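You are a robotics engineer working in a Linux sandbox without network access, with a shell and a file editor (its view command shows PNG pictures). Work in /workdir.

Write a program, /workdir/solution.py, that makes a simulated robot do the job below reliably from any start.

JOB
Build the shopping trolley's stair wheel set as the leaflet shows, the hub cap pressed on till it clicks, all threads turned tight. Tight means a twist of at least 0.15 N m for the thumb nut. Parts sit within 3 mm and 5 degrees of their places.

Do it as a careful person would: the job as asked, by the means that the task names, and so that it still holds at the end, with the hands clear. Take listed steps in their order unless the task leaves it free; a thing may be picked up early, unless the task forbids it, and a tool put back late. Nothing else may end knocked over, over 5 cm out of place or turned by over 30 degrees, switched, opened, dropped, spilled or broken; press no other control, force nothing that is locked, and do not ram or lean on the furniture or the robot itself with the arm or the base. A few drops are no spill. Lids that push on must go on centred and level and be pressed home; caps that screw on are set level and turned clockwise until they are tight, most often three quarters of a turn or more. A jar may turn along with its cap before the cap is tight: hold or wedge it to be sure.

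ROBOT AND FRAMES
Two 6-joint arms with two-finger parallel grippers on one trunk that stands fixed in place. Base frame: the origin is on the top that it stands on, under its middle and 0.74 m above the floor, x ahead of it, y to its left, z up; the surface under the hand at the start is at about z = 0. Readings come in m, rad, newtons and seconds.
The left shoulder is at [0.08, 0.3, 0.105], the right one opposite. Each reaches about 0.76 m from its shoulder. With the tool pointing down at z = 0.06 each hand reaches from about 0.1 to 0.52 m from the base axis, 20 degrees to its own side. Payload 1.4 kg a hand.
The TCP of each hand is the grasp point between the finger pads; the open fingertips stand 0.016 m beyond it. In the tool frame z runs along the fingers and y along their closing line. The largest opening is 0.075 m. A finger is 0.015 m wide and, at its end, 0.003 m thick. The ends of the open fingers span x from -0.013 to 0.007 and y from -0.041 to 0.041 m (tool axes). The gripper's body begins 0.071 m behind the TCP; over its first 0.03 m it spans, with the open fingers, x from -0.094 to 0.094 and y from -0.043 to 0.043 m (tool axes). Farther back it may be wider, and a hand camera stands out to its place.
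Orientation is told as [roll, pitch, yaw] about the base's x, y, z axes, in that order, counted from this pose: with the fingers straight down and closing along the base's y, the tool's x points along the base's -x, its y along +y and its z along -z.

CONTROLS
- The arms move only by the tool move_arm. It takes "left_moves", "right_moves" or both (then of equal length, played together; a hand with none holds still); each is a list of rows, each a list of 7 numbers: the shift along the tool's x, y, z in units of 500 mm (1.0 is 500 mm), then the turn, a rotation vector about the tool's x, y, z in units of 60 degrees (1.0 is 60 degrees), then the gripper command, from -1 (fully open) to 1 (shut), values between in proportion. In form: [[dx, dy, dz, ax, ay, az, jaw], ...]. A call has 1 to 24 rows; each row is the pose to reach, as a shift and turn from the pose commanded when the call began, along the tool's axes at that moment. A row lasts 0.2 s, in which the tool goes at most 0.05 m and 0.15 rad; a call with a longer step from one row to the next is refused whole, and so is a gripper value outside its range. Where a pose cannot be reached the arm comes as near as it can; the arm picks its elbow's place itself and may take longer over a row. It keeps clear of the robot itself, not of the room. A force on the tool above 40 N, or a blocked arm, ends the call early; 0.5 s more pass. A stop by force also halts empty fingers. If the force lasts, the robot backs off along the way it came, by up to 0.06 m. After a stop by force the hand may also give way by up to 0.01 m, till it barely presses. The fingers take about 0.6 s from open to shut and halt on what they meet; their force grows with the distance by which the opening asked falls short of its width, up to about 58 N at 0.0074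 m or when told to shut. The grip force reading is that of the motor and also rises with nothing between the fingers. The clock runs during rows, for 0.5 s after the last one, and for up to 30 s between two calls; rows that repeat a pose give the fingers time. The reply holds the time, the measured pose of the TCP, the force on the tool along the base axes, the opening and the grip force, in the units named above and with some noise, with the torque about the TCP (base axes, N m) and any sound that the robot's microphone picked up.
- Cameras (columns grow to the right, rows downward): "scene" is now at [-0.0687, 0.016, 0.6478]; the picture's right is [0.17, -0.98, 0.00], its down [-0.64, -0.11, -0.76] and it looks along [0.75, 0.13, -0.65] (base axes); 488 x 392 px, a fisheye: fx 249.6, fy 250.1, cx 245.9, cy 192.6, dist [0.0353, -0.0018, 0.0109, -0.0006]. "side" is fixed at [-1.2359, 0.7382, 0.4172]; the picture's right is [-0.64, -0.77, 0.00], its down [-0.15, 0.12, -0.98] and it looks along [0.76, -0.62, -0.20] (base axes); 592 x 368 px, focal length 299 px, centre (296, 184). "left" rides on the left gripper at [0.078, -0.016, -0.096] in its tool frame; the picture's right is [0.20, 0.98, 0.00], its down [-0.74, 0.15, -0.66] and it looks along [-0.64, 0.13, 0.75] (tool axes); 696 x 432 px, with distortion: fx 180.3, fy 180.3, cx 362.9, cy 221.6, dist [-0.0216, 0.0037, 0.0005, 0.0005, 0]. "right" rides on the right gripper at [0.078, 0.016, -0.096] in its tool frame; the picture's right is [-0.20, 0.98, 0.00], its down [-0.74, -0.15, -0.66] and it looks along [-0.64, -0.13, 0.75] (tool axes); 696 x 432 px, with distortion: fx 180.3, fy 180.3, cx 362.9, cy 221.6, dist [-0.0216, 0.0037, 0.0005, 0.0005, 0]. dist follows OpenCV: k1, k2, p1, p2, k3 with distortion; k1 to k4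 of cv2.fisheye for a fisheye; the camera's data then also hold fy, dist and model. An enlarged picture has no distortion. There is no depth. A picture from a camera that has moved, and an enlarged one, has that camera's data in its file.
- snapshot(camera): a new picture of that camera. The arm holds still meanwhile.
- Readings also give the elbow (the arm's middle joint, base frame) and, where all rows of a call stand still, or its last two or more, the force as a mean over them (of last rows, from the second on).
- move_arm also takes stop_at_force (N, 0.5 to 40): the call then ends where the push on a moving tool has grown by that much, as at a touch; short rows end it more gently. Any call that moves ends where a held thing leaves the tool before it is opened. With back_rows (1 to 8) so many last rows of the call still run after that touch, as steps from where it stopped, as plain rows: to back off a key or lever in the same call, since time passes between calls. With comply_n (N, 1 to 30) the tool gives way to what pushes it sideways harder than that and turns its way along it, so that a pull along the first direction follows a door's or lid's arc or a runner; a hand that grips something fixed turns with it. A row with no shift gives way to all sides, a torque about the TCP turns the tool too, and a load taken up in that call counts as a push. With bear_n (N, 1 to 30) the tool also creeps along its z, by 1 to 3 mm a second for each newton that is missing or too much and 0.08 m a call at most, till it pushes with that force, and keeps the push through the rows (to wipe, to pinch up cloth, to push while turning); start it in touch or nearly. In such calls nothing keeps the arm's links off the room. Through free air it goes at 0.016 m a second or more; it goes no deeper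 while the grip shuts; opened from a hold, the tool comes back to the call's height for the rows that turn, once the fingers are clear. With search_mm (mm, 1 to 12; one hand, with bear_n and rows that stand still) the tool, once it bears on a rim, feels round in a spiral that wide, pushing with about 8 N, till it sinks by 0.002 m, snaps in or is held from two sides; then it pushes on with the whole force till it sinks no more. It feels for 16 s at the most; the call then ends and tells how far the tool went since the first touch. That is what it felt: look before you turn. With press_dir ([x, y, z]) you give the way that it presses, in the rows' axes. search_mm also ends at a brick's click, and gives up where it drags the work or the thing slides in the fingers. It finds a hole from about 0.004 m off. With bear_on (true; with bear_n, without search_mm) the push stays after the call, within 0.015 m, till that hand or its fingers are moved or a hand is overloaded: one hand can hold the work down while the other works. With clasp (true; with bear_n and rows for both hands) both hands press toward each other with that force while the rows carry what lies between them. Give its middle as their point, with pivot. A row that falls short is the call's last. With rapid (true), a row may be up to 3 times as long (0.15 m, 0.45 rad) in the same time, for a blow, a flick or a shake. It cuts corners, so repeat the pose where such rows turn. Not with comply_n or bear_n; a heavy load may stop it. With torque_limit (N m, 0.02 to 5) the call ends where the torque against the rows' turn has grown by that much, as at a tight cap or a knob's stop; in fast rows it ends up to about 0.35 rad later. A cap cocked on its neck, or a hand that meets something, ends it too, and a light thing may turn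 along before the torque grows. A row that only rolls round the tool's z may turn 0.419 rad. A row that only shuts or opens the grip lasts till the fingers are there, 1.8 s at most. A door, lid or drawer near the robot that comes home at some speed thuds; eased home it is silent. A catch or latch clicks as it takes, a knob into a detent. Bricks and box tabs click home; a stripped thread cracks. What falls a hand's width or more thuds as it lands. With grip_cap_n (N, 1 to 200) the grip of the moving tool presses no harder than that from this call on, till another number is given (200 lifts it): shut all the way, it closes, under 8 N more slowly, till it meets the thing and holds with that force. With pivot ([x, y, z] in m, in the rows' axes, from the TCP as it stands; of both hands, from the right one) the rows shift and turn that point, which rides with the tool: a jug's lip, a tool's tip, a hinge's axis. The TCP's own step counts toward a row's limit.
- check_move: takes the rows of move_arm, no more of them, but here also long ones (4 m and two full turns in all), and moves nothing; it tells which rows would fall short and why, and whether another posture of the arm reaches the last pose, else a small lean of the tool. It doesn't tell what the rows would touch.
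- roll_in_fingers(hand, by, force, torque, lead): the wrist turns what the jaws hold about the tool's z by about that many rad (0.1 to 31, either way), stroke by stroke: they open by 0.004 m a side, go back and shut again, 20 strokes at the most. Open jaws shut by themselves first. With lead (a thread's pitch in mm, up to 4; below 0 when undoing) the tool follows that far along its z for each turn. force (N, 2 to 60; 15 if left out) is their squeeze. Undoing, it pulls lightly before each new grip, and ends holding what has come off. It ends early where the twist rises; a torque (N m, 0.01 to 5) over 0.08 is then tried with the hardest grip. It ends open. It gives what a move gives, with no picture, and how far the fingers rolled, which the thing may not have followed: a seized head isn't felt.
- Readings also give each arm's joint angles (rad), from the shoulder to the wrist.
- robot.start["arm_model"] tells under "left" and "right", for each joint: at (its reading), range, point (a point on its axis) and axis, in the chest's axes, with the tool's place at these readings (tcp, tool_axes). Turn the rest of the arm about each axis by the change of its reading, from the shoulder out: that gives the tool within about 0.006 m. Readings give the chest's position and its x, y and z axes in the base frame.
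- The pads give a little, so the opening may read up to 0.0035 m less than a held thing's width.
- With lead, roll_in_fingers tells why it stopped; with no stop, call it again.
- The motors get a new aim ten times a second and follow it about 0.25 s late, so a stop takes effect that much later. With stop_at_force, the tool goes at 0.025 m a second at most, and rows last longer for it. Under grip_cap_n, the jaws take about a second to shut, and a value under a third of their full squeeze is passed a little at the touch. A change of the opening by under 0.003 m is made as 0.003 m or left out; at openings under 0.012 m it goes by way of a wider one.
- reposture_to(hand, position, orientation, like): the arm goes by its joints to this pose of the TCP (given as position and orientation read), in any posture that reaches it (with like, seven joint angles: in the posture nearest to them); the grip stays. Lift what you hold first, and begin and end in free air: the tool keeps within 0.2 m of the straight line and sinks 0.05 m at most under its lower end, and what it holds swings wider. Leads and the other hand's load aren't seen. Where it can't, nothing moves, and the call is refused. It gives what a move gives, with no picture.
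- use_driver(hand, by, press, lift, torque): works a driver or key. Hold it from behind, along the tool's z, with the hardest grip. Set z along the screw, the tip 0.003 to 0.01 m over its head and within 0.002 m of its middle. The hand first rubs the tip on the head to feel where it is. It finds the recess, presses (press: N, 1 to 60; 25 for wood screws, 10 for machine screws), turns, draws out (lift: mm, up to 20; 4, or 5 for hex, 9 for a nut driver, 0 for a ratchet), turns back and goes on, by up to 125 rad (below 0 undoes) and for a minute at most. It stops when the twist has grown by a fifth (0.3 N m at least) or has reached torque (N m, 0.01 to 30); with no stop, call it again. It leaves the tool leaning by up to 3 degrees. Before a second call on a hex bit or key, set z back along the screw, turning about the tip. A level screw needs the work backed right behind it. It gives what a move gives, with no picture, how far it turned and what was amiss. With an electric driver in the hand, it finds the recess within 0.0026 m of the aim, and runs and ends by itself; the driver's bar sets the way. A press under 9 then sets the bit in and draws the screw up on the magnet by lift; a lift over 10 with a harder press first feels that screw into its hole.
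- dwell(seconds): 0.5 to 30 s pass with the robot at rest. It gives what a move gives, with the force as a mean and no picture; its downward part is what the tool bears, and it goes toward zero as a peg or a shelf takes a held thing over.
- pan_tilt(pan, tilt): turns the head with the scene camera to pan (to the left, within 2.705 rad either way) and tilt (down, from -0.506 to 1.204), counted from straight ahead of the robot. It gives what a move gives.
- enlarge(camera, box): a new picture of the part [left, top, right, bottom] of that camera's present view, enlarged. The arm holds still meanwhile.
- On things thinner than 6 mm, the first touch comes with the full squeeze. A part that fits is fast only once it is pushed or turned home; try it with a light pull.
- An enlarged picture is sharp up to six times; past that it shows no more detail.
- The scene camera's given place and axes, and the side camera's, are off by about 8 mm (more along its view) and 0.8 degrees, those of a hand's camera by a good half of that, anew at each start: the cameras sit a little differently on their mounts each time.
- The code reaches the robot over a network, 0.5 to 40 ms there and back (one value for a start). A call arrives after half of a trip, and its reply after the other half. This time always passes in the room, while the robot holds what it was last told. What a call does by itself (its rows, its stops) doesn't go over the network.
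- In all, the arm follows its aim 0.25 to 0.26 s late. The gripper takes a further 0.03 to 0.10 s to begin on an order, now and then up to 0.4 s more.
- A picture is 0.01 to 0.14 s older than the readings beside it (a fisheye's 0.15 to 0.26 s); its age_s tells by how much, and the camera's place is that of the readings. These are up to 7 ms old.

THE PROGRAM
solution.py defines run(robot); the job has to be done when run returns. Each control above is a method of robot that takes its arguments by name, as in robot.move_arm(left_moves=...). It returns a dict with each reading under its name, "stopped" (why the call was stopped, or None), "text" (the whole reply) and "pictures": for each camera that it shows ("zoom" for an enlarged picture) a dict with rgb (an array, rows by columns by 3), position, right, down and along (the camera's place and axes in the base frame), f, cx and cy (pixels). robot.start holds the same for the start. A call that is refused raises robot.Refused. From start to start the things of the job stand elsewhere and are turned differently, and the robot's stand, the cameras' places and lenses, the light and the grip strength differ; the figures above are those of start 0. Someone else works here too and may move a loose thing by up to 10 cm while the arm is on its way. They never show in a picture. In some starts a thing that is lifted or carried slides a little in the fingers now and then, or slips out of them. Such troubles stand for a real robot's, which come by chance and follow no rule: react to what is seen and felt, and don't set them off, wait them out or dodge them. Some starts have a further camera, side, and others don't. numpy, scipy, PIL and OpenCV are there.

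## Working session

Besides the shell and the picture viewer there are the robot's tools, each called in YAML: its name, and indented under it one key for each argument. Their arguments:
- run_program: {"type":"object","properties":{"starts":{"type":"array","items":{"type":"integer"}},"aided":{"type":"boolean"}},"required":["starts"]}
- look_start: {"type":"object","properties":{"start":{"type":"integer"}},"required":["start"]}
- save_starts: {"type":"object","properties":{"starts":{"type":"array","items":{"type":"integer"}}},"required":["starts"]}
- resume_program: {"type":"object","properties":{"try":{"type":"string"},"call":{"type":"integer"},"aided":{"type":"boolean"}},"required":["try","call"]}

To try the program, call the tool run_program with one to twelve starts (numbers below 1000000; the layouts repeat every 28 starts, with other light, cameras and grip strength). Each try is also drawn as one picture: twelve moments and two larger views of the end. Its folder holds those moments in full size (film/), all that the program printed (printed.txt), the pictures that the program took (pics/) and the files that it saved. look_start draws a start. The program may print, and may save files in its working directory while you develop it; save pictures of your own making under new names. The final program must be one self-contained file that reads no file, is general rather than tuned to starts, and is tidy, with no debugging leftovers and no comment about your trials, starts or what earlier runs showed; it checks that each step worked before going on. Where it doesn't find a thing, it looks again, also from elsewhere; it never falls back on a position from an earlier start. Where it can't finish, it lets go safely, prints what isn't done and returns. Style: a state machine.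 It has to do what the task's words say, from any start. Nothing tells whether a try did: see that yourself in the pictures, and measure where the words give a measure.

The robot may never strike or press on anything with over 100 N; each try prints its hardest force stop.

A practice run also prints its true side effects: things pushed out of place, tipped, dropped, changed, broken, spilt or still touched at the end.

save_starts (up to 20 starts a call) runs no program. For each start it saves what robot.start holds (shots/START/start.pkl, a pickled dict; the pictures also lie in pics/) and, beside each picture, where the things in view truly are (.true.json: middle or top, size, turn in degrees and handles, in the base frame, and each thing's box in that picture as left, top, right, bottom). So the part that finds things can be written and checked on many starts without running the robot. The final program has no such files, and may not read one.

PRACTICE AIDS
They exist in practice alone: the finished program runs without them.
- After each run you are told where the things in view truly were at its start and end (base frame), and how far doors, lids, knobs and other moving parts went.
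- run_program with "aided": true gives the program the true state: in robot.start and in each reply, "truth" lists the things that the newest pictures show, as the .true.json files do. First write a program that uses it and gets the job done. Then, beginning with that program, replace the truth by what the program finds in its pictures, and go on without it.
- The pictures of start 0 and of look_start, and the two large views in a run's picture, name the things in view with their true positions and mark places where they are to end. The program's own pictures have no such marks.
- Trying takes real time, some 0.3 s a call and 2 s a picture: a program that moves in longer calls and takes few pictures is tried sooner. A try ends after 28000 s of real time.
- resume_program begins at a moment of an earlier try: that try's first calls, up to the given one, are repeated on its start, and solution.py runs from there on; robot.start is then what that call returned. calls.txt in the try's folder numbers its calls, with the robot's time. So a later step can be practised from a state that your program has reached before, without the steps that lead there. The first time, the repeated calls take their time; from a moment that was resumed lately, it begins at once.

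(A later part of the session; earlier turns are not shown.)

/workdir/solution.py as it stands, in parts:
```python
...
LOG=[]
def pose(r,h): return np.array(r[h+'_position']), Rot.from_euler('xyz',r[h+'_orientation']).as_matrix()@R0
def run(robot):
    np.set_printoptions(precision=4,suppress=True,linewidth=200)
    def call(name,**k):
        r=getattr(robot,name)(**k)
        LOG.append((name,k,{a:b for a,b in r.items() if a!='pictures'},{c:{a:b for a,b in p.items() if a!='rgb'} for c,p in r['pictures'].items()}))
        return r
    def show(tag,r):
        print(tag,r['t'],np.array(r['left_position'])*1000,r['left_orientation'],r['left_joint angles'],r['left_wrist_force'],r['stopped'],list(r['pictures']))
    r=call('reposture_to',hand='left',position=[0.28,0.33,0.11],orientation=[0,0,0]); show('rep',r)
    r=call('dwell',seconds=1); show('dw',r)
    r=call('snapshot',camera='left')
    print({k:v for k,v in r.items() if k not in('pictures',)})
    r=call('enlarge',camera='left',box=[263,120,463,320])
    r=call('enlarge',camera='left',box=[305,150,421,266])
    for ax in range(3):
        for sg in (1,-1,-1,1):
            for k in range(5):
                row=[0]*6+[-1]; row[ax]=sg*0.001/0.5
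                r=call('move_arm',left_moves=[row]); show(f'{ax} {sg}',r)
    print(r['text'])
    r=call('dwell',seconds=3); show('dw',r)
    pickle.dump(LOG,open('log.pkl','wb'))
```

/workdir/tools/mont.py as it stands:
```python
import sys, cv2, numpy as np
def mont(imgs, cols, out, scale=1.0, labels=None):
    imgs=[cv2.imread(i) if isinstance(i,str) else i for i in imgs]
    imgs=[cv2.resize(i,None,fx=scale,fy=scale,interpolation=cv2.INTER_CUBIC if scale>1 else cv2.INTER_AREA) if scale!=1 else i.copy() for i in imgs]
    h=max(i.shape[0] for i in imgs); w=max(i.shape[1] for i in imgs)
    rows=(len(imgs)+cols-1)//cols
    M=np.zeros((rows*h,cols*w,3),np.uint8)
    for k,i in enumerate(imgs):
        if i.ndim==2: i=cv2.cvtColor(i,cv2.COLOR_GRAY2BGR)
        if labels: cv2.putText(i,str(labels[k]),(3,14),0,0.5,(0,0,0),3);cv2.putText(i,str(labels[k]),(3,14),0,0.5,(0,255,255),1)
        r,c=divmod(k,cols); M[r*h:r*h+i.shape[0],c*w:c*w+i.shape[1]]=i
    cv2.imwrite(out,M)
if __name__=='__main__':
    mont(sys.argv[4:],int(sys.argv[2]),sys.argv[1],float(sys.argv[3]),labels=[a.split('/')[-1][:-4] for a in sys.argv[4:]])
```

View /workdir/view/a.png

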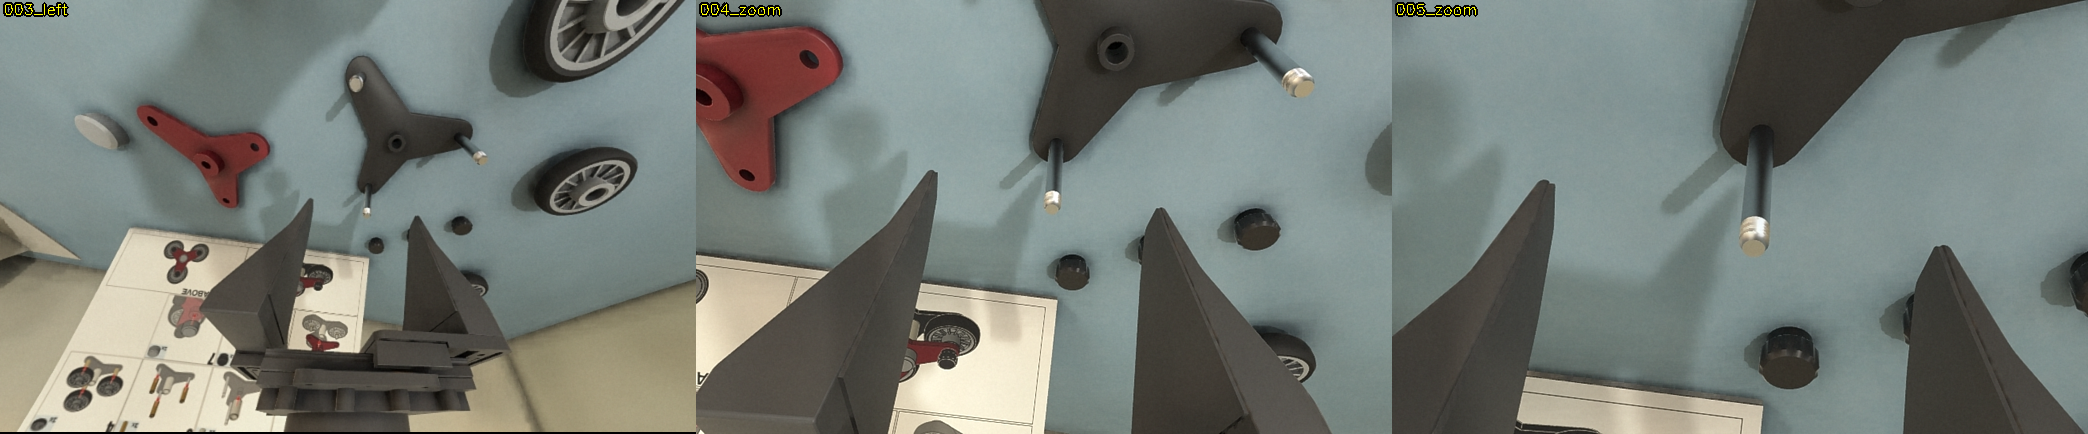

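```bash
cd /workdir; cat > tools/devbase.py <<'E'
import numpy as np, cv2, pickle
from scipy.spatial.transform import Rotation as Rot
R0=np.diag([-1.,1,-1])
LOG=[]
np.set_printoptions(precision=4,suppress=True,linewidth=200)
def rv(v): return Rot.from_rotvec(v).as_matrix()
def lg(R): return Rot.from_matrix(R).as_rotvec()
def pose(r,h): return np.array(r[h+'_position']), Rot.from_euler('xyz',r[h+'_orientation']).as_matrix()@R0
def ori(yaw,pitch=0,roll=0): return rv([0,0,yaw])@rv([0,pitch,0])@rv([roll,0,0])@R0
class Dev:
    def __init__(s,robot):
        s.robot=robot; s.r=robot.start; s.cmd={h:pose(s.r,h) for h in('left','right')}; s.jaw={'left':-1,'right':-1}
        LOG.append(('start',{},{a:b for a,b in s.r.items() if a!='pictures'},{}))
    def call(s,name,**k):
        r=getattr(s.robot,name)(**k)
        LOG.append((name,k,{a:b for a,b in r.items() if a!='pictures'},{c:{a:b for a,b in p.items() if a!='rgb'} for c,p in r.get('pictures',{}).items()}))
        if 'left_position' in r: s.r=r
        return r
    def rep(s,h,p,R):
        r=s.call('reposture_to',hand=h,position=list(map(float,p)),orientation=list(map(float,Rot.from_matrix(R@R0).as_euler('xyz'))))
        s.cmd[h]=(np.array(p,float),R); return r
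    def go(s,h,p,R=None,step=0.03,hold=1,**k):
        p0,Q=s.cmd[h]; R=Q if R is None else R; p=np.array(p,float)
        d=Q.T@(p-p0); w=lg(Q.T@R)
        n=int(max(1,np.ceil(np.linalg.norm(d)/step),np.ceil(np.linalg.norm(w)/0.12)))
        rows=[list(np.r_[d*min(1,(i+1)/n)/0.5,w*min(1,(i+1)/n)/(np.pi/3),s.jaw[h]]) for i in range(min(24,n+hold))]
        r=s.call('move_arm',**{h+'_moves':rows},**k); s.cmd[h]=(p,R)
        x,X=pose(r,h); print('go',r['t'],p*1000,'err',((x-p)*1000).round(1),np.degrees(lg(X@R.T)).round(2),r[h+'_wrist_force'],r[h+'_gripper_width'],r['stopped'])
        return r
    def grip(s,h,w,**k):
        s.jaw[h]=1-2*w/0.075
        r=s.call('move_arm',**{h+'_moves':[[0]*6+[s.jaw[h]]]},**k)
        print('grip',r['t'],r[h+'_gripper_width'],r[h+'_grip_force'],r[h+'_wrist_force'],np.array(r[h+'_position'])*1000)
        return r
    def snap(s,c):
        p=s.call('snapshot',camera=c)['pictures'][c]; s.last=p; return p
    def zoom(s,c,X,z,p=None):
        p=p or s.last
        u,v=proj(p,X); H,W=p['rgb'].shape[:2]
        if c=='scene': H=W
        w,h=W/z/2,H/z/2
        u=np.clip(u,w,p['rgb'].shape[1]-w); v=np.clip(v,h,p['rgb'].shape[0]-h)
        return s.call('enlarge',camera=c,box=[float(u-w),float(v-h),float(u+w),float(v+h)])['pictures']['zoom']
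    def save(s): pickle.dump(LOG,open('log.pkl','wb'))
def proj(p,X):
    d=np.array(X)-p['position']; c=np.array([d@p['right'],d@p['down'],d@p['along']]).reshape(1,1,3)
    K=np.array([[p['f'],0,p['cx']],[0,p.get('fy',p['f']),p['cy']],[0,0,1]])
    if p.get('model')=='fisheye': return cv2.fisheye.projectPoints(c,np.zeros(3),np.zeros(3),K,np.array(p['dist']))[0].ravel()
    return cv2.projectPoints(c,np.zeros(3),np.zeros(3),K,np.array(p.get('dist',np.zeros(5))))[0].ravel()
E
cat tools/devbase.py > solution.py; cat >> solution.py <<'E'
def run(robot):
    D=Dev(robot); h='left'
    D.rep(h,[0.30,0.30,0.13],ori(0))
    A=[0.265,0.342,0.02]; O=[0.349,0.152,0.01]
    # close-ups
    for X,p,yaw,pit in [([0.134,0.43,0.02],[0.134,0.43,0.075],1.0,0),([0.229,0.543,0.02],[0.229,0.543,0.075],0.9,0),([0.368,0.426,0.01],[0.365,0.42,0.05],0.5,0),
        ([0.335,0.037,0.01],[0.335,0.037,0.05],-0.7,0),(O,[0.36,0.14,0.06],-0.4,0),([0.121,0.052,0.033],[0.125,0.045,0.09],-1.3,0),([0.145,0.151,0.033],[0.15,0.145,0.09],-1.0,0),(A,[0.29,0.345,0.10],0.2,0)]:
        c=D.cmd[h][0]
        D.go(h,[c[0],c[1],0.12]); 
        if abs(p[1]-c[1])>0.2: D.go(h,[0.28,(p[1]+c[1])/2,0.12],ori(np.arctan2((p[1]+c[1])/2-0.3,0.22)))
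        D.go(h,[p[0],p[1],0.12],ori(yaw,pit)); D.go(h,p)
        D.snap(h); D.zoom(h,X,3 if X not in(A,O) else 1.8); D.zoom(h,X,6)
    D.go(h,[0.29,0.345,0.13])
    for w in (0.075,0.05,0.025,0.0):
        D.grip(h,w); D.snap(h); x,X=pose(D.r,h); D.zoom(h,x,3)
    D.save()
E
```

```text
(no output)
```

run_program:
  starts: [0]

```text
start 0: the program ran to its end; ended at 43 s after 63 calls; force stops 0; side effects: none; picture: runs/006_start0/film.png
truly, at the start (base frame, m): axle plate middle [0.265, 0.342, 0.032], turned -99.0 degrees; spacer tube middle [0.121, 0.052, 0.033], turned 166.0 degrees; brass bush middle [0.157, 0.197, 0.033], turned 166.0 degrees; trolley wheel middle [0.134, 0.43, 0.02], turned 164.0 degrees; brass bush middle [0.145, 0.151, 0.033], turned 166.0 degrees; trolley wheel middle [0.229, 0.543, 0.02], turned 179.0 degrees; brass bush middle [0.134, 0.104, 0.033], turned 166.0 degrees; trolley wheel middle [0.454, 0.572, 0.02], turned -164.0 degrees; outer plate middle [0.349, 0.152, 0.01], turned -88.0 degrees; thumb nut middle [0.409, 0.379, 0.009], turned -166.0 degrees; thumb nut middle [0.368, 0.426, 0.009], turned -178.0 degrees; thumb nut middle [0.328, 0.475, 0.009], turned 157.0 degrees; hub cap middle [0.335, 0.037, 0.008], turned -156.0 degrees; centre post middle [0.42, -0.305, 0.04], turned 180.0 degrees; flan mould middle [0.35, -0.26, 0.025], turned 180.0 degrees; carrying knob middle [0.43, -0.22, 0.011], turned -180.0 degrees
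truly, at the end (base frame, m): axle plate middle [0.265, 0.342, 0.032], turned -99.0 degrees; spacer tube middle [0.121, 0.052, 0.033], turned 166.0 degrees; brass bush middle [0.157, 0.197, 0.033], turned 166.0 degrees; trolley wheel middle [0.134, 0.43, 0.02], turned 164.0 degrees; brass bush middle [0.145, 0.151, 0.033], turned 166.0 degrees; trolley wheel middle [0.229, 0.543, 0.02], turned 179.0 degrees; brass bush middle [0.134, 0.104, 0.033], turned 166.0 degrees; trolley wheel middle [0.454, 0.572, 0.02], turned -164.0 degrees; outer plate middle [0.349, 0.152, 0.01], turned -88.0 degrees; thumb nut middle [0.409, 0.379, 0.009], turned -166.0 degrees; thumb nut middle [0.368, 0.426, 0.009], turned -178.0 degrees; thumb nut middle [0.328, 0.475, 0.009], turned 157.0 degrees; hub cap middle [0.335, 0.037, 0.008], turned -156.0 degrees; centre post middle [0.42, -0.305, 0.04], turned 180.0 degrees; flan mould middle [0.35, -0.26, 0.025], turned 180.0 degrees; carrying knob middle [0.43, -0.22, 0.011], turned -180.0 degrees
7] 0.075 None
go 5.6 [134. 430.  75.] err [ 1.6  1.7 -0.5] [0.16 0.03 0.  ] [-0.5, 0.2, 0.2] 0.075 None
go 6.8 [134. 430. 120.] err [ 0.2  0.2 -4.3] [-0.28  0.31  0.11] [0.8, -0.7, -2.2] 0.075 None
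go 8.5 [229. 543. 120.] err [1.7 1.3 0. ] [ 0.22 -0.18  0.17] [-2.0, -1.1, -0.3] 0.075 None
go 9.6 [229. 543.  75.] err [-0.8  1.1  1.9] [ 0.39 -0.16  0.11] [1.0, -0.2, 0.3] 0.075 None
go 10.8 [229. 543. 120.] err [-0.8  0.3 -4. ] [-0.45  0.36  0.11] [0.1, -0.6, -1.0] 0.075 None
go 12.9 [365. 420. 120.] err [ 0.6  0.1 -0.8] [-0.21  0.02 -0.11] [-1.5, -2.2, -1.1] 0.075 None
go 14.2 [365. 420.  50.] err [1.  1.2 2.4] [-0.2  -0.11 -0.06] [-0.2, 0.0, 0.6] 0.075 None
go 15.6 [365. 420. 120.] err [ 1.6  0.9 -4.8] [-0.38  0.45  0.06] [2.3, 1.8, 0.6] 0.075 None
go 17.8 [280.  228.5 120. ] err [ 0.   1.7 -0.5] [-0.27  0.09  0.07] [2.5, -1.9, 2.6] 0.075 None
go 20.0 [335.  37. 120.] err [-1.2  2.4  0.7] [-0.13  0.11  0.4 ] [-2.3, 2.1, -1.0] 0.075 None
go 21.3 [335.  37.  50.] err [-0.1  1.   3.4] [-0.32 -0.11  0.4 ] [-1.4, 1.2, -0.3] 0.075 None
go 22.7 [335.  37. 120.] err [-1.1  2.  -4. ] [0.1  0.29 0.23] [-0.1, 0.4, -1.7] 0.075 None
go 24.3 [360. 140. 120.] err [ 0.8 -2.7 -0.7] [ 0.34  0.35 -0.12] [-5.1, 3.9, -3.1] 0.075 None
go 25.4 [360. 140.  60.] err [ 2.6 -1.3  2.4] [-0.11 -0.26  0.11] [0.3, -0.9, 2.1] 0.075 None
go 26.6 [360. 140. 120.] err [-0.3  1.  -4.3] [ 0.46  0.8  -0.  ] [0.1, 0.1, -1.6] 0.075 None
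go 29.1 [125.  45. 120.] err [ 1.4 -0.1 -0.9] [ 0.06  0.02 -0.11] [-0.1, -1.2, 0.5] 0.075 None
go 30.0 [125.  45.  90.] err [ 0.4 -1.1 -0.5] [-0.22 -0.06 -0.11] [1.5, -4.4, 2.1] 0.075 None
go 31.0 [125.  45. 120.] err [ 0.8  0.5 -3.1] [ 0.5   0.14 -0.06] [0.6, 0.8, -1.2] 0.075 None
go 32.5 [150. 145. 120.] err [ 1.7 -1.1  1.2] [-0.19 -0.12 -0.4 ] [-0.3, 0.5, -1.8] 0.075 None
go 33.5 [150. 145.  90.] err [2.1 1.6 2.4] [ 0.06 -0.1  -0.17] [1.9, -4.1, 2.1] 0.075 None
go 34.4 [150. 145. 120.] err [ 1.1  3.3 -0.3] [ 0.14  0.09 -0.17] [-0.1, 0.3, -0.5] 0.075 None
go 37.4 [290. 345. 120.] err [-1.1  1.2 -0.5] [ 0.09  0.43 -0.34] [-1.1, -0.2, -1.5] 0.075 None
go 38.3 [290. 345. 100.] err [1.5 1.2 1.7] [ 0.22  0.04 -0.29] [-0.7, 0.2, -0.2] 0.075 None
go 39.3 [290. 345. 130.] err [ 1.7  0.4 -1. ] [ 0.09  0.43 -0.29] [-2.2, -0.1, -3.3] 0.075 None
grip 40.0 0.075 0.0 [-0.5, -0.3, -0.6] [291.8 345.8 128.9]
grip 41.0 0.0499 0.1 [0.4, 0.6, 0.0] [292.1 346.  129.6]
grip 41.9 0.0251 0.1 [-0.7, 0.3, -1.4] [291.8 345.9 129.7]
grip 42.9 0.0 44.6 [0.4, -0.2, -0.5] [291.6 345.8 129.8]
```

```bash
cd /workdir; R=runs/006_start0; ls $R/pics/*zoom.png | xargs -n1 basename | tr '\n' ' '; python3 tools/mont.py view/a.png 2 1 $(ls $R/pics/*zoom.png | sed -n '1,2p;5,10p');  python3 tools/mont.py view/b.png 2 1 $(ls $R/pics/*zoom.png | sed -n '11,17p;20p')
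```

```text
007_zoom.png 008_zoom.png 013_zoom.png 014_zoom.png 020_zoom.png 021_zoom.png 028_zoom.png 029_zoom.png 035_zoom.png 036_zoom.png 042_zoom.png 043_zoom.png 048_zoom.png 049_zoom.png 055_zoom.png 056_zoom.png 060_zoom.png 063_zoom.png 066_zoom.png 070_zoom.png 
```

View /workdir/view/a.png

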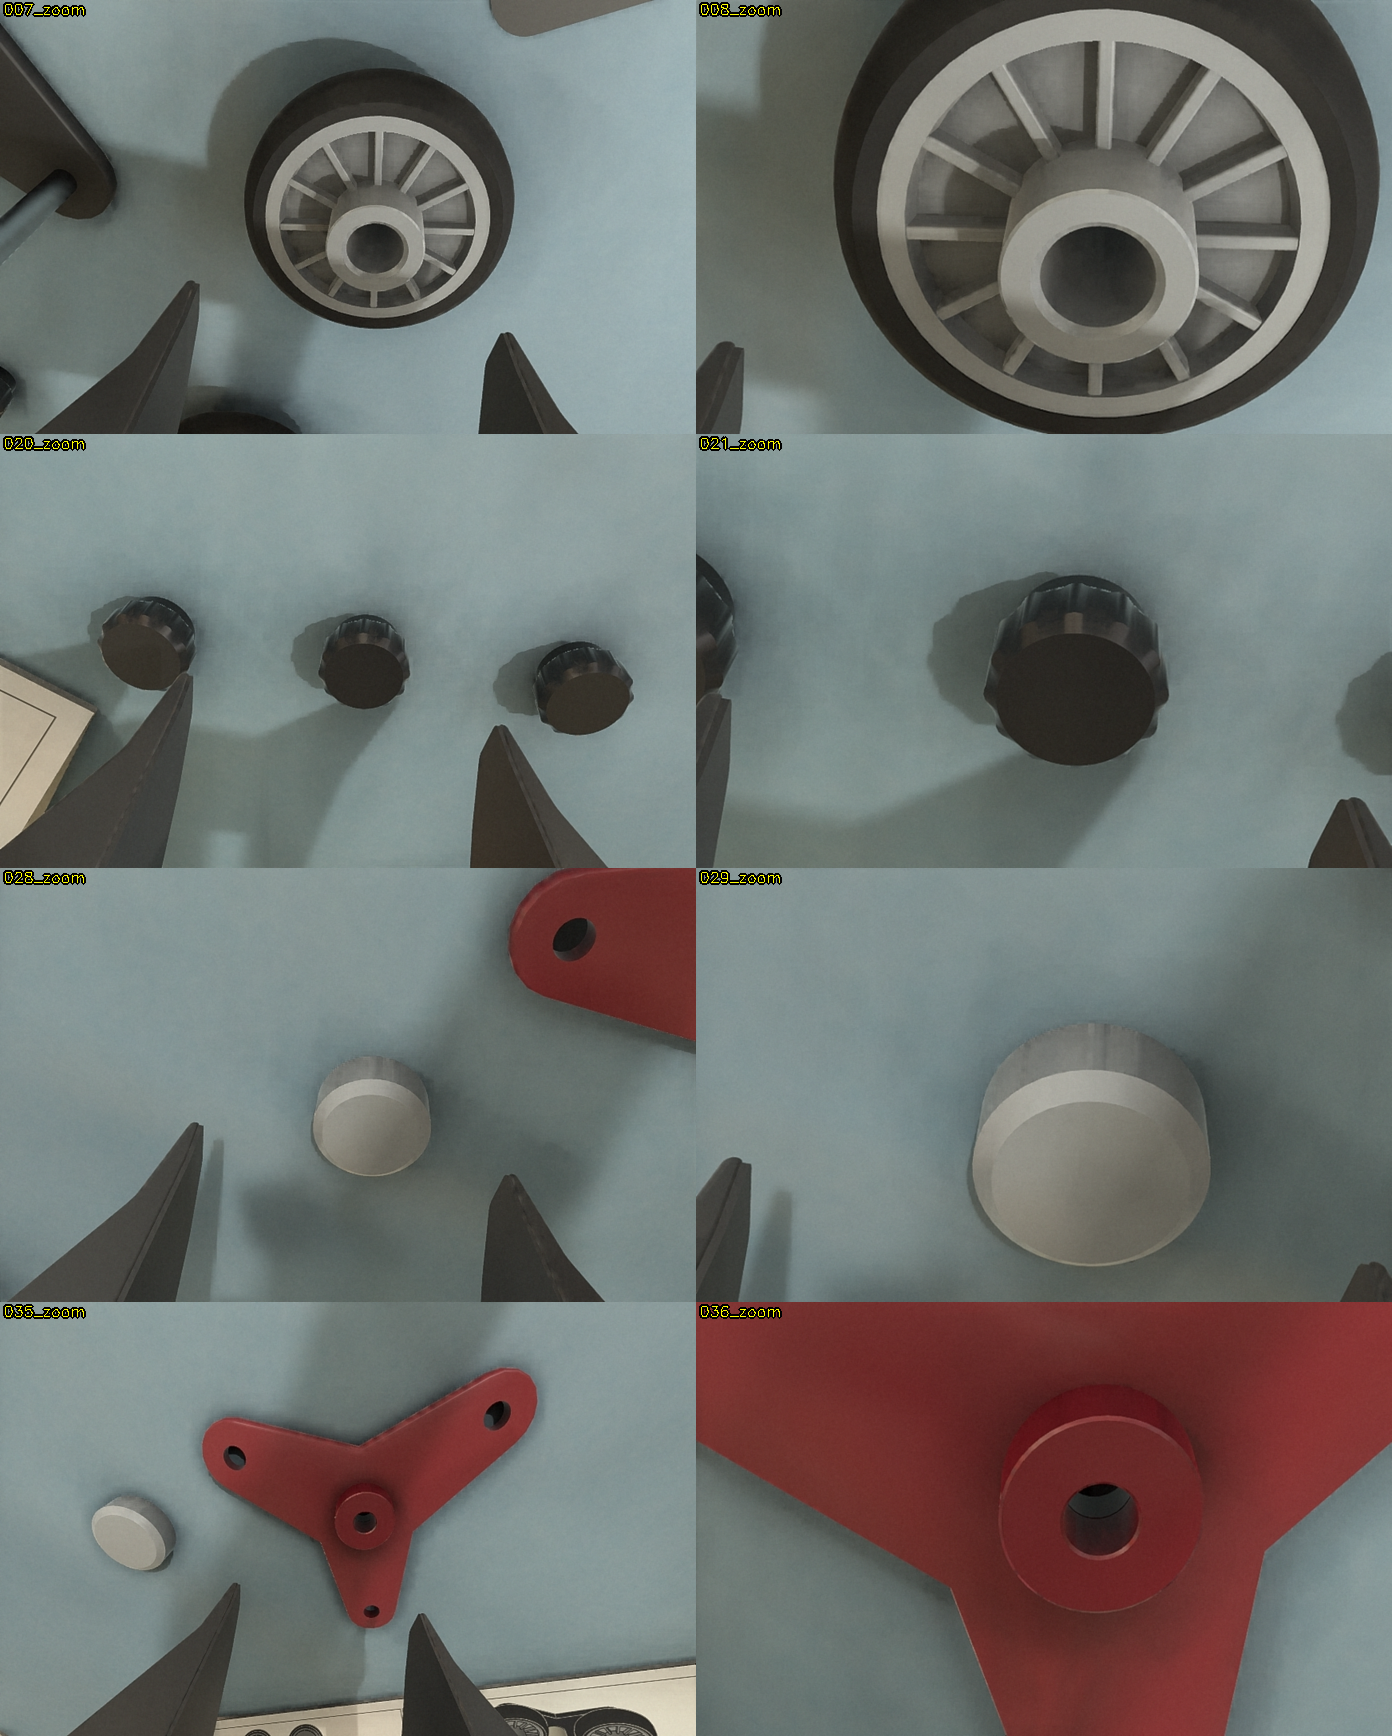

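View /workdir/view/b.png

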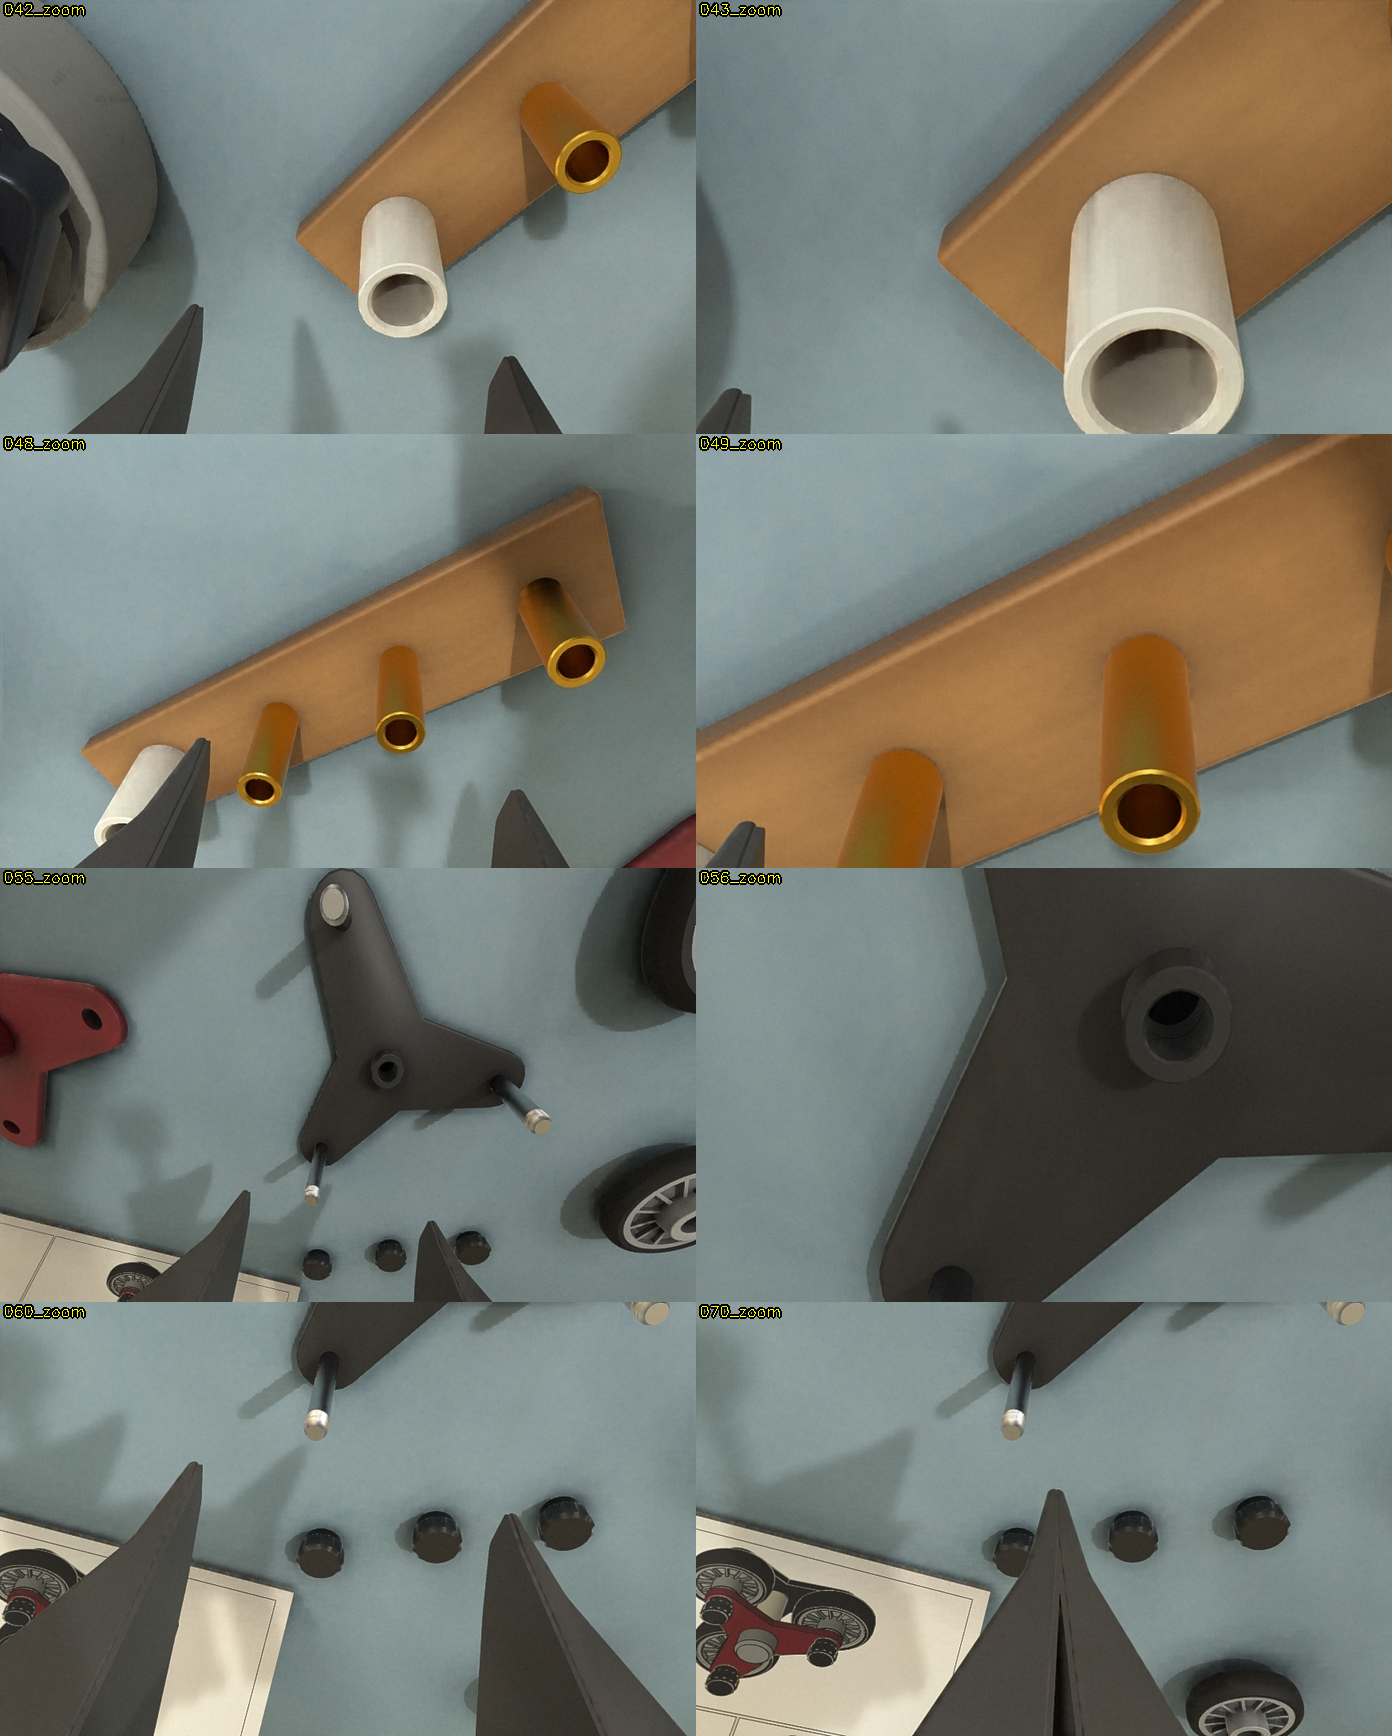

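```bash
cd /workdir
cat > tools/geo.py <<'E'
"""dev: geometry measurement by edge fitting"""
import numpy as np, cv2, json, pickle
from scipy.spatial.transform import Rotation as Rot
from scipy.ndimage import gaussian_filter1d
np.set_printoptions(precision=3,suppress=True,linewidth=200)
def rv(v): return Rot.from_rotvec(v).as_matrix()
def lg(R): return Rot.from_matrix(R).as_rotvec()
def T(R=np.eye(3),t=(0,0,0)):
    M=np.eye(4);M[:3,:3]=R;M[:3,3]=t;return M
def ap(M,P): return P@M[:3,:3].T+M[:3,3]
inv=np.linalg.inv
class Pic:
    def __init__(s,path):
        s.path=path; s.bgr=cv2.imread(path+'.png'); j=json.load(open(path+'.json')); s.j=j
        s.f,s.cx,s.cy=j['f'],j['cx'],j['cy']
        R=np.array([j['right'],j['down'],j['along']]).T; u,_,v=np.linalg.svd(R); s.T=T(u@v,np.array(j['position'])*1000)
        s.im=np.log(cv2.GaussianBlur(s.bgr.astype(np.float32),(0,0),0.6)+25)
    def px(s,C): return C[...,:2]/C[...,2:]*s.f+[s.cx-OFF,s.cy-OFF]
OFF=0.5
def circ(r,z,c=(0,0),n=48):
    a=np.arange(n)*2*np.pi/n+0.03; e=np.c_[np.cos(a),np.sin(a),0*a]
    return e*r+[c[0],c[1],z], np.c_[-e[:,1],e[:,0],0*a]
def sil(r,z0,z1,cam,c=(0,0),n=12):
    d=cam[:2]-c; rho=np.linalg.norm(d); a=np.arctan2(d[1],d[0])+np.array([1,-1])*np.arccos(min(1,r/rho))
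    P=np.array([[c[0]+r*np.cos(b),c[1]+r*np.sin(b),z] for b in a for z in np.linspace(z0,z1,n)])
    return P,np.tile([0,0,1.],(len(P),1))
def star(R,rt,ri,z,n=14):
    Ps=[];Ts=[]
    for k in range(3):
        Q=rv([0,0,k*2*np.pi/3])
        for sg in (1,-1):
            A=np.array([ri*0.5,ri*0.8660254]); d=A-[R,0]; a=np.arctan2(d[1],d[0])-np.arccos(rt/np.linalg.norm(d))
            B=np.array([R+rt*np.cos(a),rt*np.sin(a)]); t=np.linspace(0.06,0.97,n)[:,None]
            P=A+(B-A)*t; D=np.tile((B-A)/np.linalg.norm(B-A),(n,1))
            b=np.linspace(0.08,0.92,6)*a; P=np.r_[P,np.c_[R+rt*np.cos(b),rt*np.sin(b)]]; D=np.r_[D,np.c_[np.sin(b),-np.cos(b)]]
            Ps.append(np.c_[P[:,0],sg*P[:,1],0*P[:,0]+z]@Q.T); Ts.append(np.c_[sg*D[:,0],D[:,1],0*D[:,0]]@Q.T)
    return np.vstack(Ps),np.vstack(Ts)
def search(pic,uv,nrm,L,sig):
    s=np.arange(-L-3,L+3.01,0.5); tg=nrm[:,::-1]*[1,-1]
    prof=0
    for o in(-2,-1,0,1,2):
        g=(uv[:,None]+nrm[:,None]*s[None,:,None]+tg[:,None]*o).astype(np.float32)
        prof=prof+cv2.remap(pic.im,g[...,0],g[...,1],cv2.INTER_LINEAR,borderMode=cv2.BORDER_REPLICATE)/5
    g=np.linalg.norm(gaussian_filter1d(prof,1.5,axis=1,order=1),axis=2)*2
    pk=np.zeros_like(g,bool); pk[:,1:-1]=(g[:,1:-1]>=g[:,:-2])&(g[:,1:-1]>g[:,2:])
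    sc=np.where(pk&(abs(s)<=L),np.minimum(g,0.25)*np.exp(-0.5*(s/sig)**2),0); k=np.clip(sc.argmax(1),1,len(s)-2); i=np.arange(len(k))
    a,b,c=g[i,k-1],g[i,k],g[i,k+1]; d=s[k]+0.25*(a-c)/np.minimum(a-2*b+c,-1e-9)
    return np.clip(d,-L,L),np.where(sc[i,k]>0,b,0)
def upd(M,x): return M@T(rv(x[3:6]/100),x[:3])
def fit(obs,model,par,free,sched=(20,12,8,5,3,3,2,2),prior=None,verbose=True):
    """obs: list of [pic, M(cam<-obj), key]; same key shares pose; model(par,cam)->list of (name,P,T,visible)"""
    keys=sorted({o[2] for o in obs}); par=dict(par); n=6*len(keys)+len(free)
    for L in sched:
        Js=[];rs=[];ws=[];names=[];dr=[]
        for o in obs:
            pic,M,key=o; cam=inv(M)[:3,3]
            def pts(par,M):
                E=model(par,cam); return np.vstack([e[1] for e in E]),np.vstack([e[2] for e in E]),np.concatenate([e[3]*np.ones(len(e[1]),bool) for e in E]),np.concatenate([[e[0]]*len(e[1]) for e in E])
            P,Tn,vis,nm=pts(par,M); uv=pic.px(ap(M,P)); t=pic.px(ap(M,P+0.01*Tn))-uv; t/=np.linalg.norm(t,axis=1)[:,None]+1e-12; nr=t[:,::-1]*[1,-1]
            H,W=pic.im.shape[:2]; vis=vis&(uv[:,0]>4)&(uv[:,0]<W-5)&(uv[:,1]>4)&(uv[:,1]<H-5)
            if not vis.any(): dr.append((uv[vis],uv[vis],np.zeros(0))); continue
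            d,st=search(pic,uv[vis],nr[vis],L,L*0.6)
            J=np.zeros((vis.sum(),n)); k=keys.index(key)*6
            for i in range(6): J[:,k+i]=((pic.px(ap(upd(M,np.eye(6)[i]*1e-3),P))-uv)*nr).sum(1)[vis]/1e-3
            for i,f in enumerate(free):
                q=dict(par);q[f]+=1e-3; J[:,6*len(keys)+i]=((pic.px(ap(M,pts(q,M)[0]))-uv)*nr).sum(1)[vis]/1e-3
            w=np.clip((st-0.012)/0.04,0,1)
            Js.append(J);rs.append(d);ws.append(w);names.append(nm[vis]);dr.append((uv[vis],uv[vis]+nr[vis]*d[:,None],w))
        J=np.vstack(Js);r=np.concatenate(rs);w0=np.concatenate(ws);nm=np.concatenate(names);x=np.zeros(n)
        damp=np.r_[np.tile([1e-3]*3+[prior or 1e-2]*2+[1e-2],len(keys)),[0.3]*len(free)]
        for it in range(8):
            e=r-J@x; w=w0/(1+(e/max(0.5,L/6))**2)
            Hh=J.T@(J*w[:,None])+np.diag(damp); x=np.linalg.solve(Hh,J.T@(w*r))
        for o in obs: k=keys.index(o[2])*6; o[1]=upd(o[1],x[k:k+6])
        for i,f in enumerate(free): par[f]+=x[6*len(keys)+i]
    e=r-J@x; sd=np.sqrt(np.diag(inv(Hh)))*0.5
    if verbose:
        print(' '.join(f'{f}={par[f]:.2f}({sd[6*len(keys)+i]:.2f})' for i,f in enumerate(free)))
        print(' '.join(f'{m}:{(w0[nm==m]>0.3).mean():.2f}/{np.median(e[(nm==m)&(w0>0.3)]):+.2f}/{np.median(abs(e[(nm==m)&(w0>0.3)])):.2f}' for m in sorted(set(nm)) if ((nm==m)&(w0>0.3)).any()))
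    return par,dr,sd,np.mean((abs(e)<1)&(w0>0.3))
def draw(pic,d,z=1):
    im=cv2.resize(pic.bgr,None,fx=z,fy=z,interpolation=cv2.INTER_CUBIC)
    for a,b,w in zip(*d):
        ok=w>0.3 and np.linalg.norm(a-b)<1
        cv2.circle(im,tuple(np.round(((a+0.5)*z-0.5)*16).astype(int)),14,(0,255,0) if ok else (255,0,255),-1,cv2.LINE_AA,4)
    return im
def shift_init(pic,M,model,par,rng=80):
    cam=inv(M)[:3,3]; E=model(par,cam); P=np.vstack([e[1][e[3]*np.ones(len(e[1]),bool)] for e in E]); Tn=np.vstack([e[2][e[3]*np.ones(len(e[1]),bool)] for e in E])
    im=cv2.GaussianBlur(pic.im,(0,0),1.5); gx=cv2.Sobel(im,-1,1,0)/8; gy=cv2.Sobel(im,-1,0,1)/8; H,W=im.shape[:2]; best=(-1,M)
    def score(M):
        uv=pic.px(ap(M,P)); t=pic.px(ap(M,P+0.01*Tn))-uv; t/=np.linalg.norm(t,axis=1)[:,None]+1e-12; u=np.round(uv).astype(int); ok=(u[:,0]>=0)&(u[:,0]<W)&(u[:,1]>=0)&(u[:,1]<H); u=u[ok];t=t[ok]
        return np.minimum(np.linalg.norm(gx[u[:,1],u[:,0]]*t[:,1:]-gy[u[:,1],u[:,0]]*t[:,:1],axis=1),0.05).sum()
    for dx in np.arange(-rng,rng+.1,1.0):
        for dy in np.arange(-rng,rng+.1,1.0):
            N=M@T(t=[dx,dy,0]); s=score(N)
            if s>best[0]:best=(s,N)
    return best[1]
def facing(P,cam,c=(0,0)):
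    n=P[:,:2]-c; return ((cam[:2]-P[:,:2])*n).sum(1)>0
def red(p,cam):
    P,D=star(p['R'],p['rt'],p['ri'],p['th']); n=np.c_[-D[:,1],D[:,0]]; far=((cam[:2]-P[:,:2])*n).sum(1)<0
    Pb,_=star(p['R'],p['rt'],p['ri'],p['zb'])
    E=[('top',P,D,far),('bot',Pb,D,~far)]
    for k in range(3):
        c=p['R']*np.array([np.cos(k*2.0944),np.sin(k*2.0944)]); E.append(('hole',*circ(p['rh'],p['zh'],c,20),True))
    E.append(('boss',*circ(p['rb'],p['hb']),True)); E.append(('bore',*circ(p['rc'],p['hb'],n=24),True))
    return E
def axle(p,cam):
    P,D=star(p['R'],p['rt'],p['ri'],p['th']); n=np.c_[-D[:,1],D[:,0]]; far=((cam[:2]-P[:,:2])*n).sum(1)<0
    Pb,_=star(p['R'],p['rt'],p['ri'],p['zb'])
    E=[('top',P,D,far),('bot',Pb,D,~far)]
    for k in range(3):
        c=p['R']*np.array([np.cos(k*2.0944),np.sin(k*2.0944)]); Q,Tn=circ(p['rtip'],p['hp'],c,16); E.append(('tip',Q,Tn,True)); E.append(('pin',*sil(p['rp'],12,58,cam,c),np.linalg.norm(cam[:2]-c)>20))
    E.append(('spig',*circ(p['rs'],p['hs'],n=24),True)); E.append(('bore',*circ(p['rc'],p['hs'],n=24),True))
    return E
E
cat > /tmp/t1.py <<'E'
import sys; sys.path.insert(0,'tools')
from geo import *; from mont import mont
R='runs/006_start0/pics/'
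def hub(c,yaw,R=62): 
    return T(rv([0,0,np.radians(yaw)]),c)
pr=dict(R=62,rt=12,ri=26,th=6,zb=0.5,rh=4.5,zh=6,rb=13,hb=19,rc=5)
pa=dict(R=62,rt=12,ri=26,th=6,zb=0.5,rtip=3,hp=64,rp=4,rs=8,hs=14,rc=5)
ims=[]
for name,model,par,W in (('035_zoom',red,pr,hub([349-15.5,152-0.5,0],2)),('055_zoom',axle,pa,hub([265-15.3,342+2.4,0],-9))):
    p=Pic(R+name); M=shift_init(p,inv(p.T)@W,model,par,25); o=[[p,M,0]]
    par,dr,sd,q=fit(o,model,par,[]); par,dr,sd,q=fit(o,model,par,[k for k in par if k not in('R','zb','hp')],sched=(8,6,4,3,3,2,2))
    E=p.T@o[0][1]; print(E[:3,3],np.degrees(lg(E[:3,:3])),sd[:6]); ims.append(draw(p,dr[0],1.4))
mont(ims,2,'view/a.png')
E
python3 /tmp/t1.py
```

```text
bore:1.00/+0.44/0.71 boss:0.98/-0.13/0.24 bot:1.00/+0.19/0.50 hole:0.62/+0.30/1.14 top:0.79/+0.65/0.78
rt=14.10(0.07) ri=26.71(0.09) th=6.82(0.41) rh=4.66(0.03) zh=7.49(0.31) rb=13.58(0.04) hb=19.12(0.31) rc=4.84(0.05)
bore:1.00/+0.03/0.25 boss:0.98/-0.01/0.13 bot:1.00/+0.04/0.23 hole:1.00/+0.01/0.17 top:1.00/-0.03/0.14
[344.949 160.674   3.232] [ 3.114  0.129 -2.341] [0.047 0.025 0.308 0.173 0.138 0.059]

bore:0.75/-0.87/0.92 bot:0.69/+0.62/0.64 pin:0.68/-0.15/0.80 spig:0.88/-1.17/1.23 tip:0.90/-0.06/0.61 top:0.67/+0.49/0.87
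rt=12.97(0.11) ri=28.48(0.10) th=2.80(0.48) rtip=2.98(0.05) rp=3.08(0.04) rs=6.48(0.10) hs=17.32(0.41) rc=6.47(0.09)
bore:0.79/-0.00/1.09 bot:1.00/+0.03/0.08 pin:0.76/+0.11/0.63 spig:0.79/+0.00/1.10 tip:0.90/-0.13/0.84 top:0.63/+0.04/0.36
[250.252 357.107  -0.651] [  5.118   2.132 -10.331] [0.066 0.071 0.152 0.177 0.145 0.054]
```

View /workdir/view/a.png

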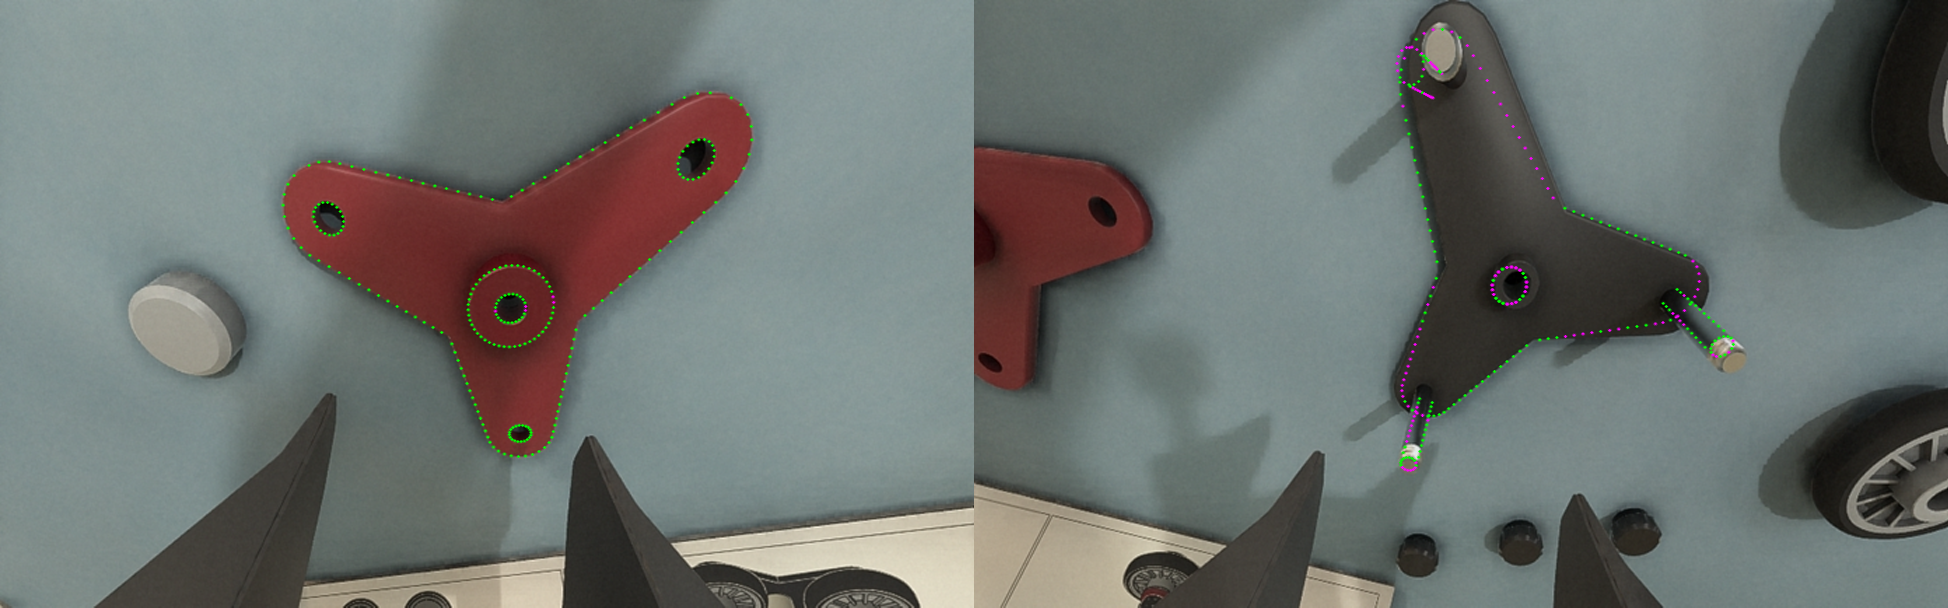

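```bash
cd /workdir; cat tools/devbase.py > solution.py; cat >> solution.py <<'E'
def run(robot):
    D=Dev(robot); rng=np.random.default_rng(1)
    tr={t['name']:t for t in (robot.start['truth']['things'] if isinstance(robot.start['truth'],dict) else robot.start['truth'])}
    def hub(t):
        a=np.radians(t['yaw']+90); return np.array(t['centre'])-0.015*np.array([np.cos(a),np.sin(a),0])
    A,O=hub(tr['axle plate']),hub(tr['outer plate'])
    h='left' if A[1]>0 else 'right'; B=np.array([0.06,0.3 if h=='left' else -0.3])
    D.rep(h,[0.33,B[1],0.13],ori(0))
    out=[]
    for k in range(30):
        X=A if (k//5)%2==0 else O
        az=np.arctan2(X[1]-B[1],X[0]-B[0])
        while True:
            yaw=az+rng.uniform(-1.2,1.2); pit=rng.uniform(-0.25,0.15)*(k%3==0); rol=rng.uniform(-0.15,0.15)*(k%3==0)
            p=X+rv([0,0,yaw])@[rng.uniform(0.0,0.05),rng.uniform(-0.03,0.03),0]; p[2]=rng.uniform(0.105,0.135)
            if 0.14<np.linalg.norm(p[:2]-B)<0.37 and p[0]<0.40: break
        D.go(h,p,ori(yaw,pit,rol),hold=2)
        pic=D.r
        x,Xr=pose(D.r,h)
        if k==0: D.snap(h); P0=D.last; x0,X0=x,Xr
        Rr=Xr@X0.T
        P=dict(P0); P['position']=x+Rr@(P0['position']-x0)
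        for a in('right','down','along'): P[a]=Rr@P0[a]
        D.zoom(h,X,1.7,P)
    D.save()
E
```

```text
(no output)
```

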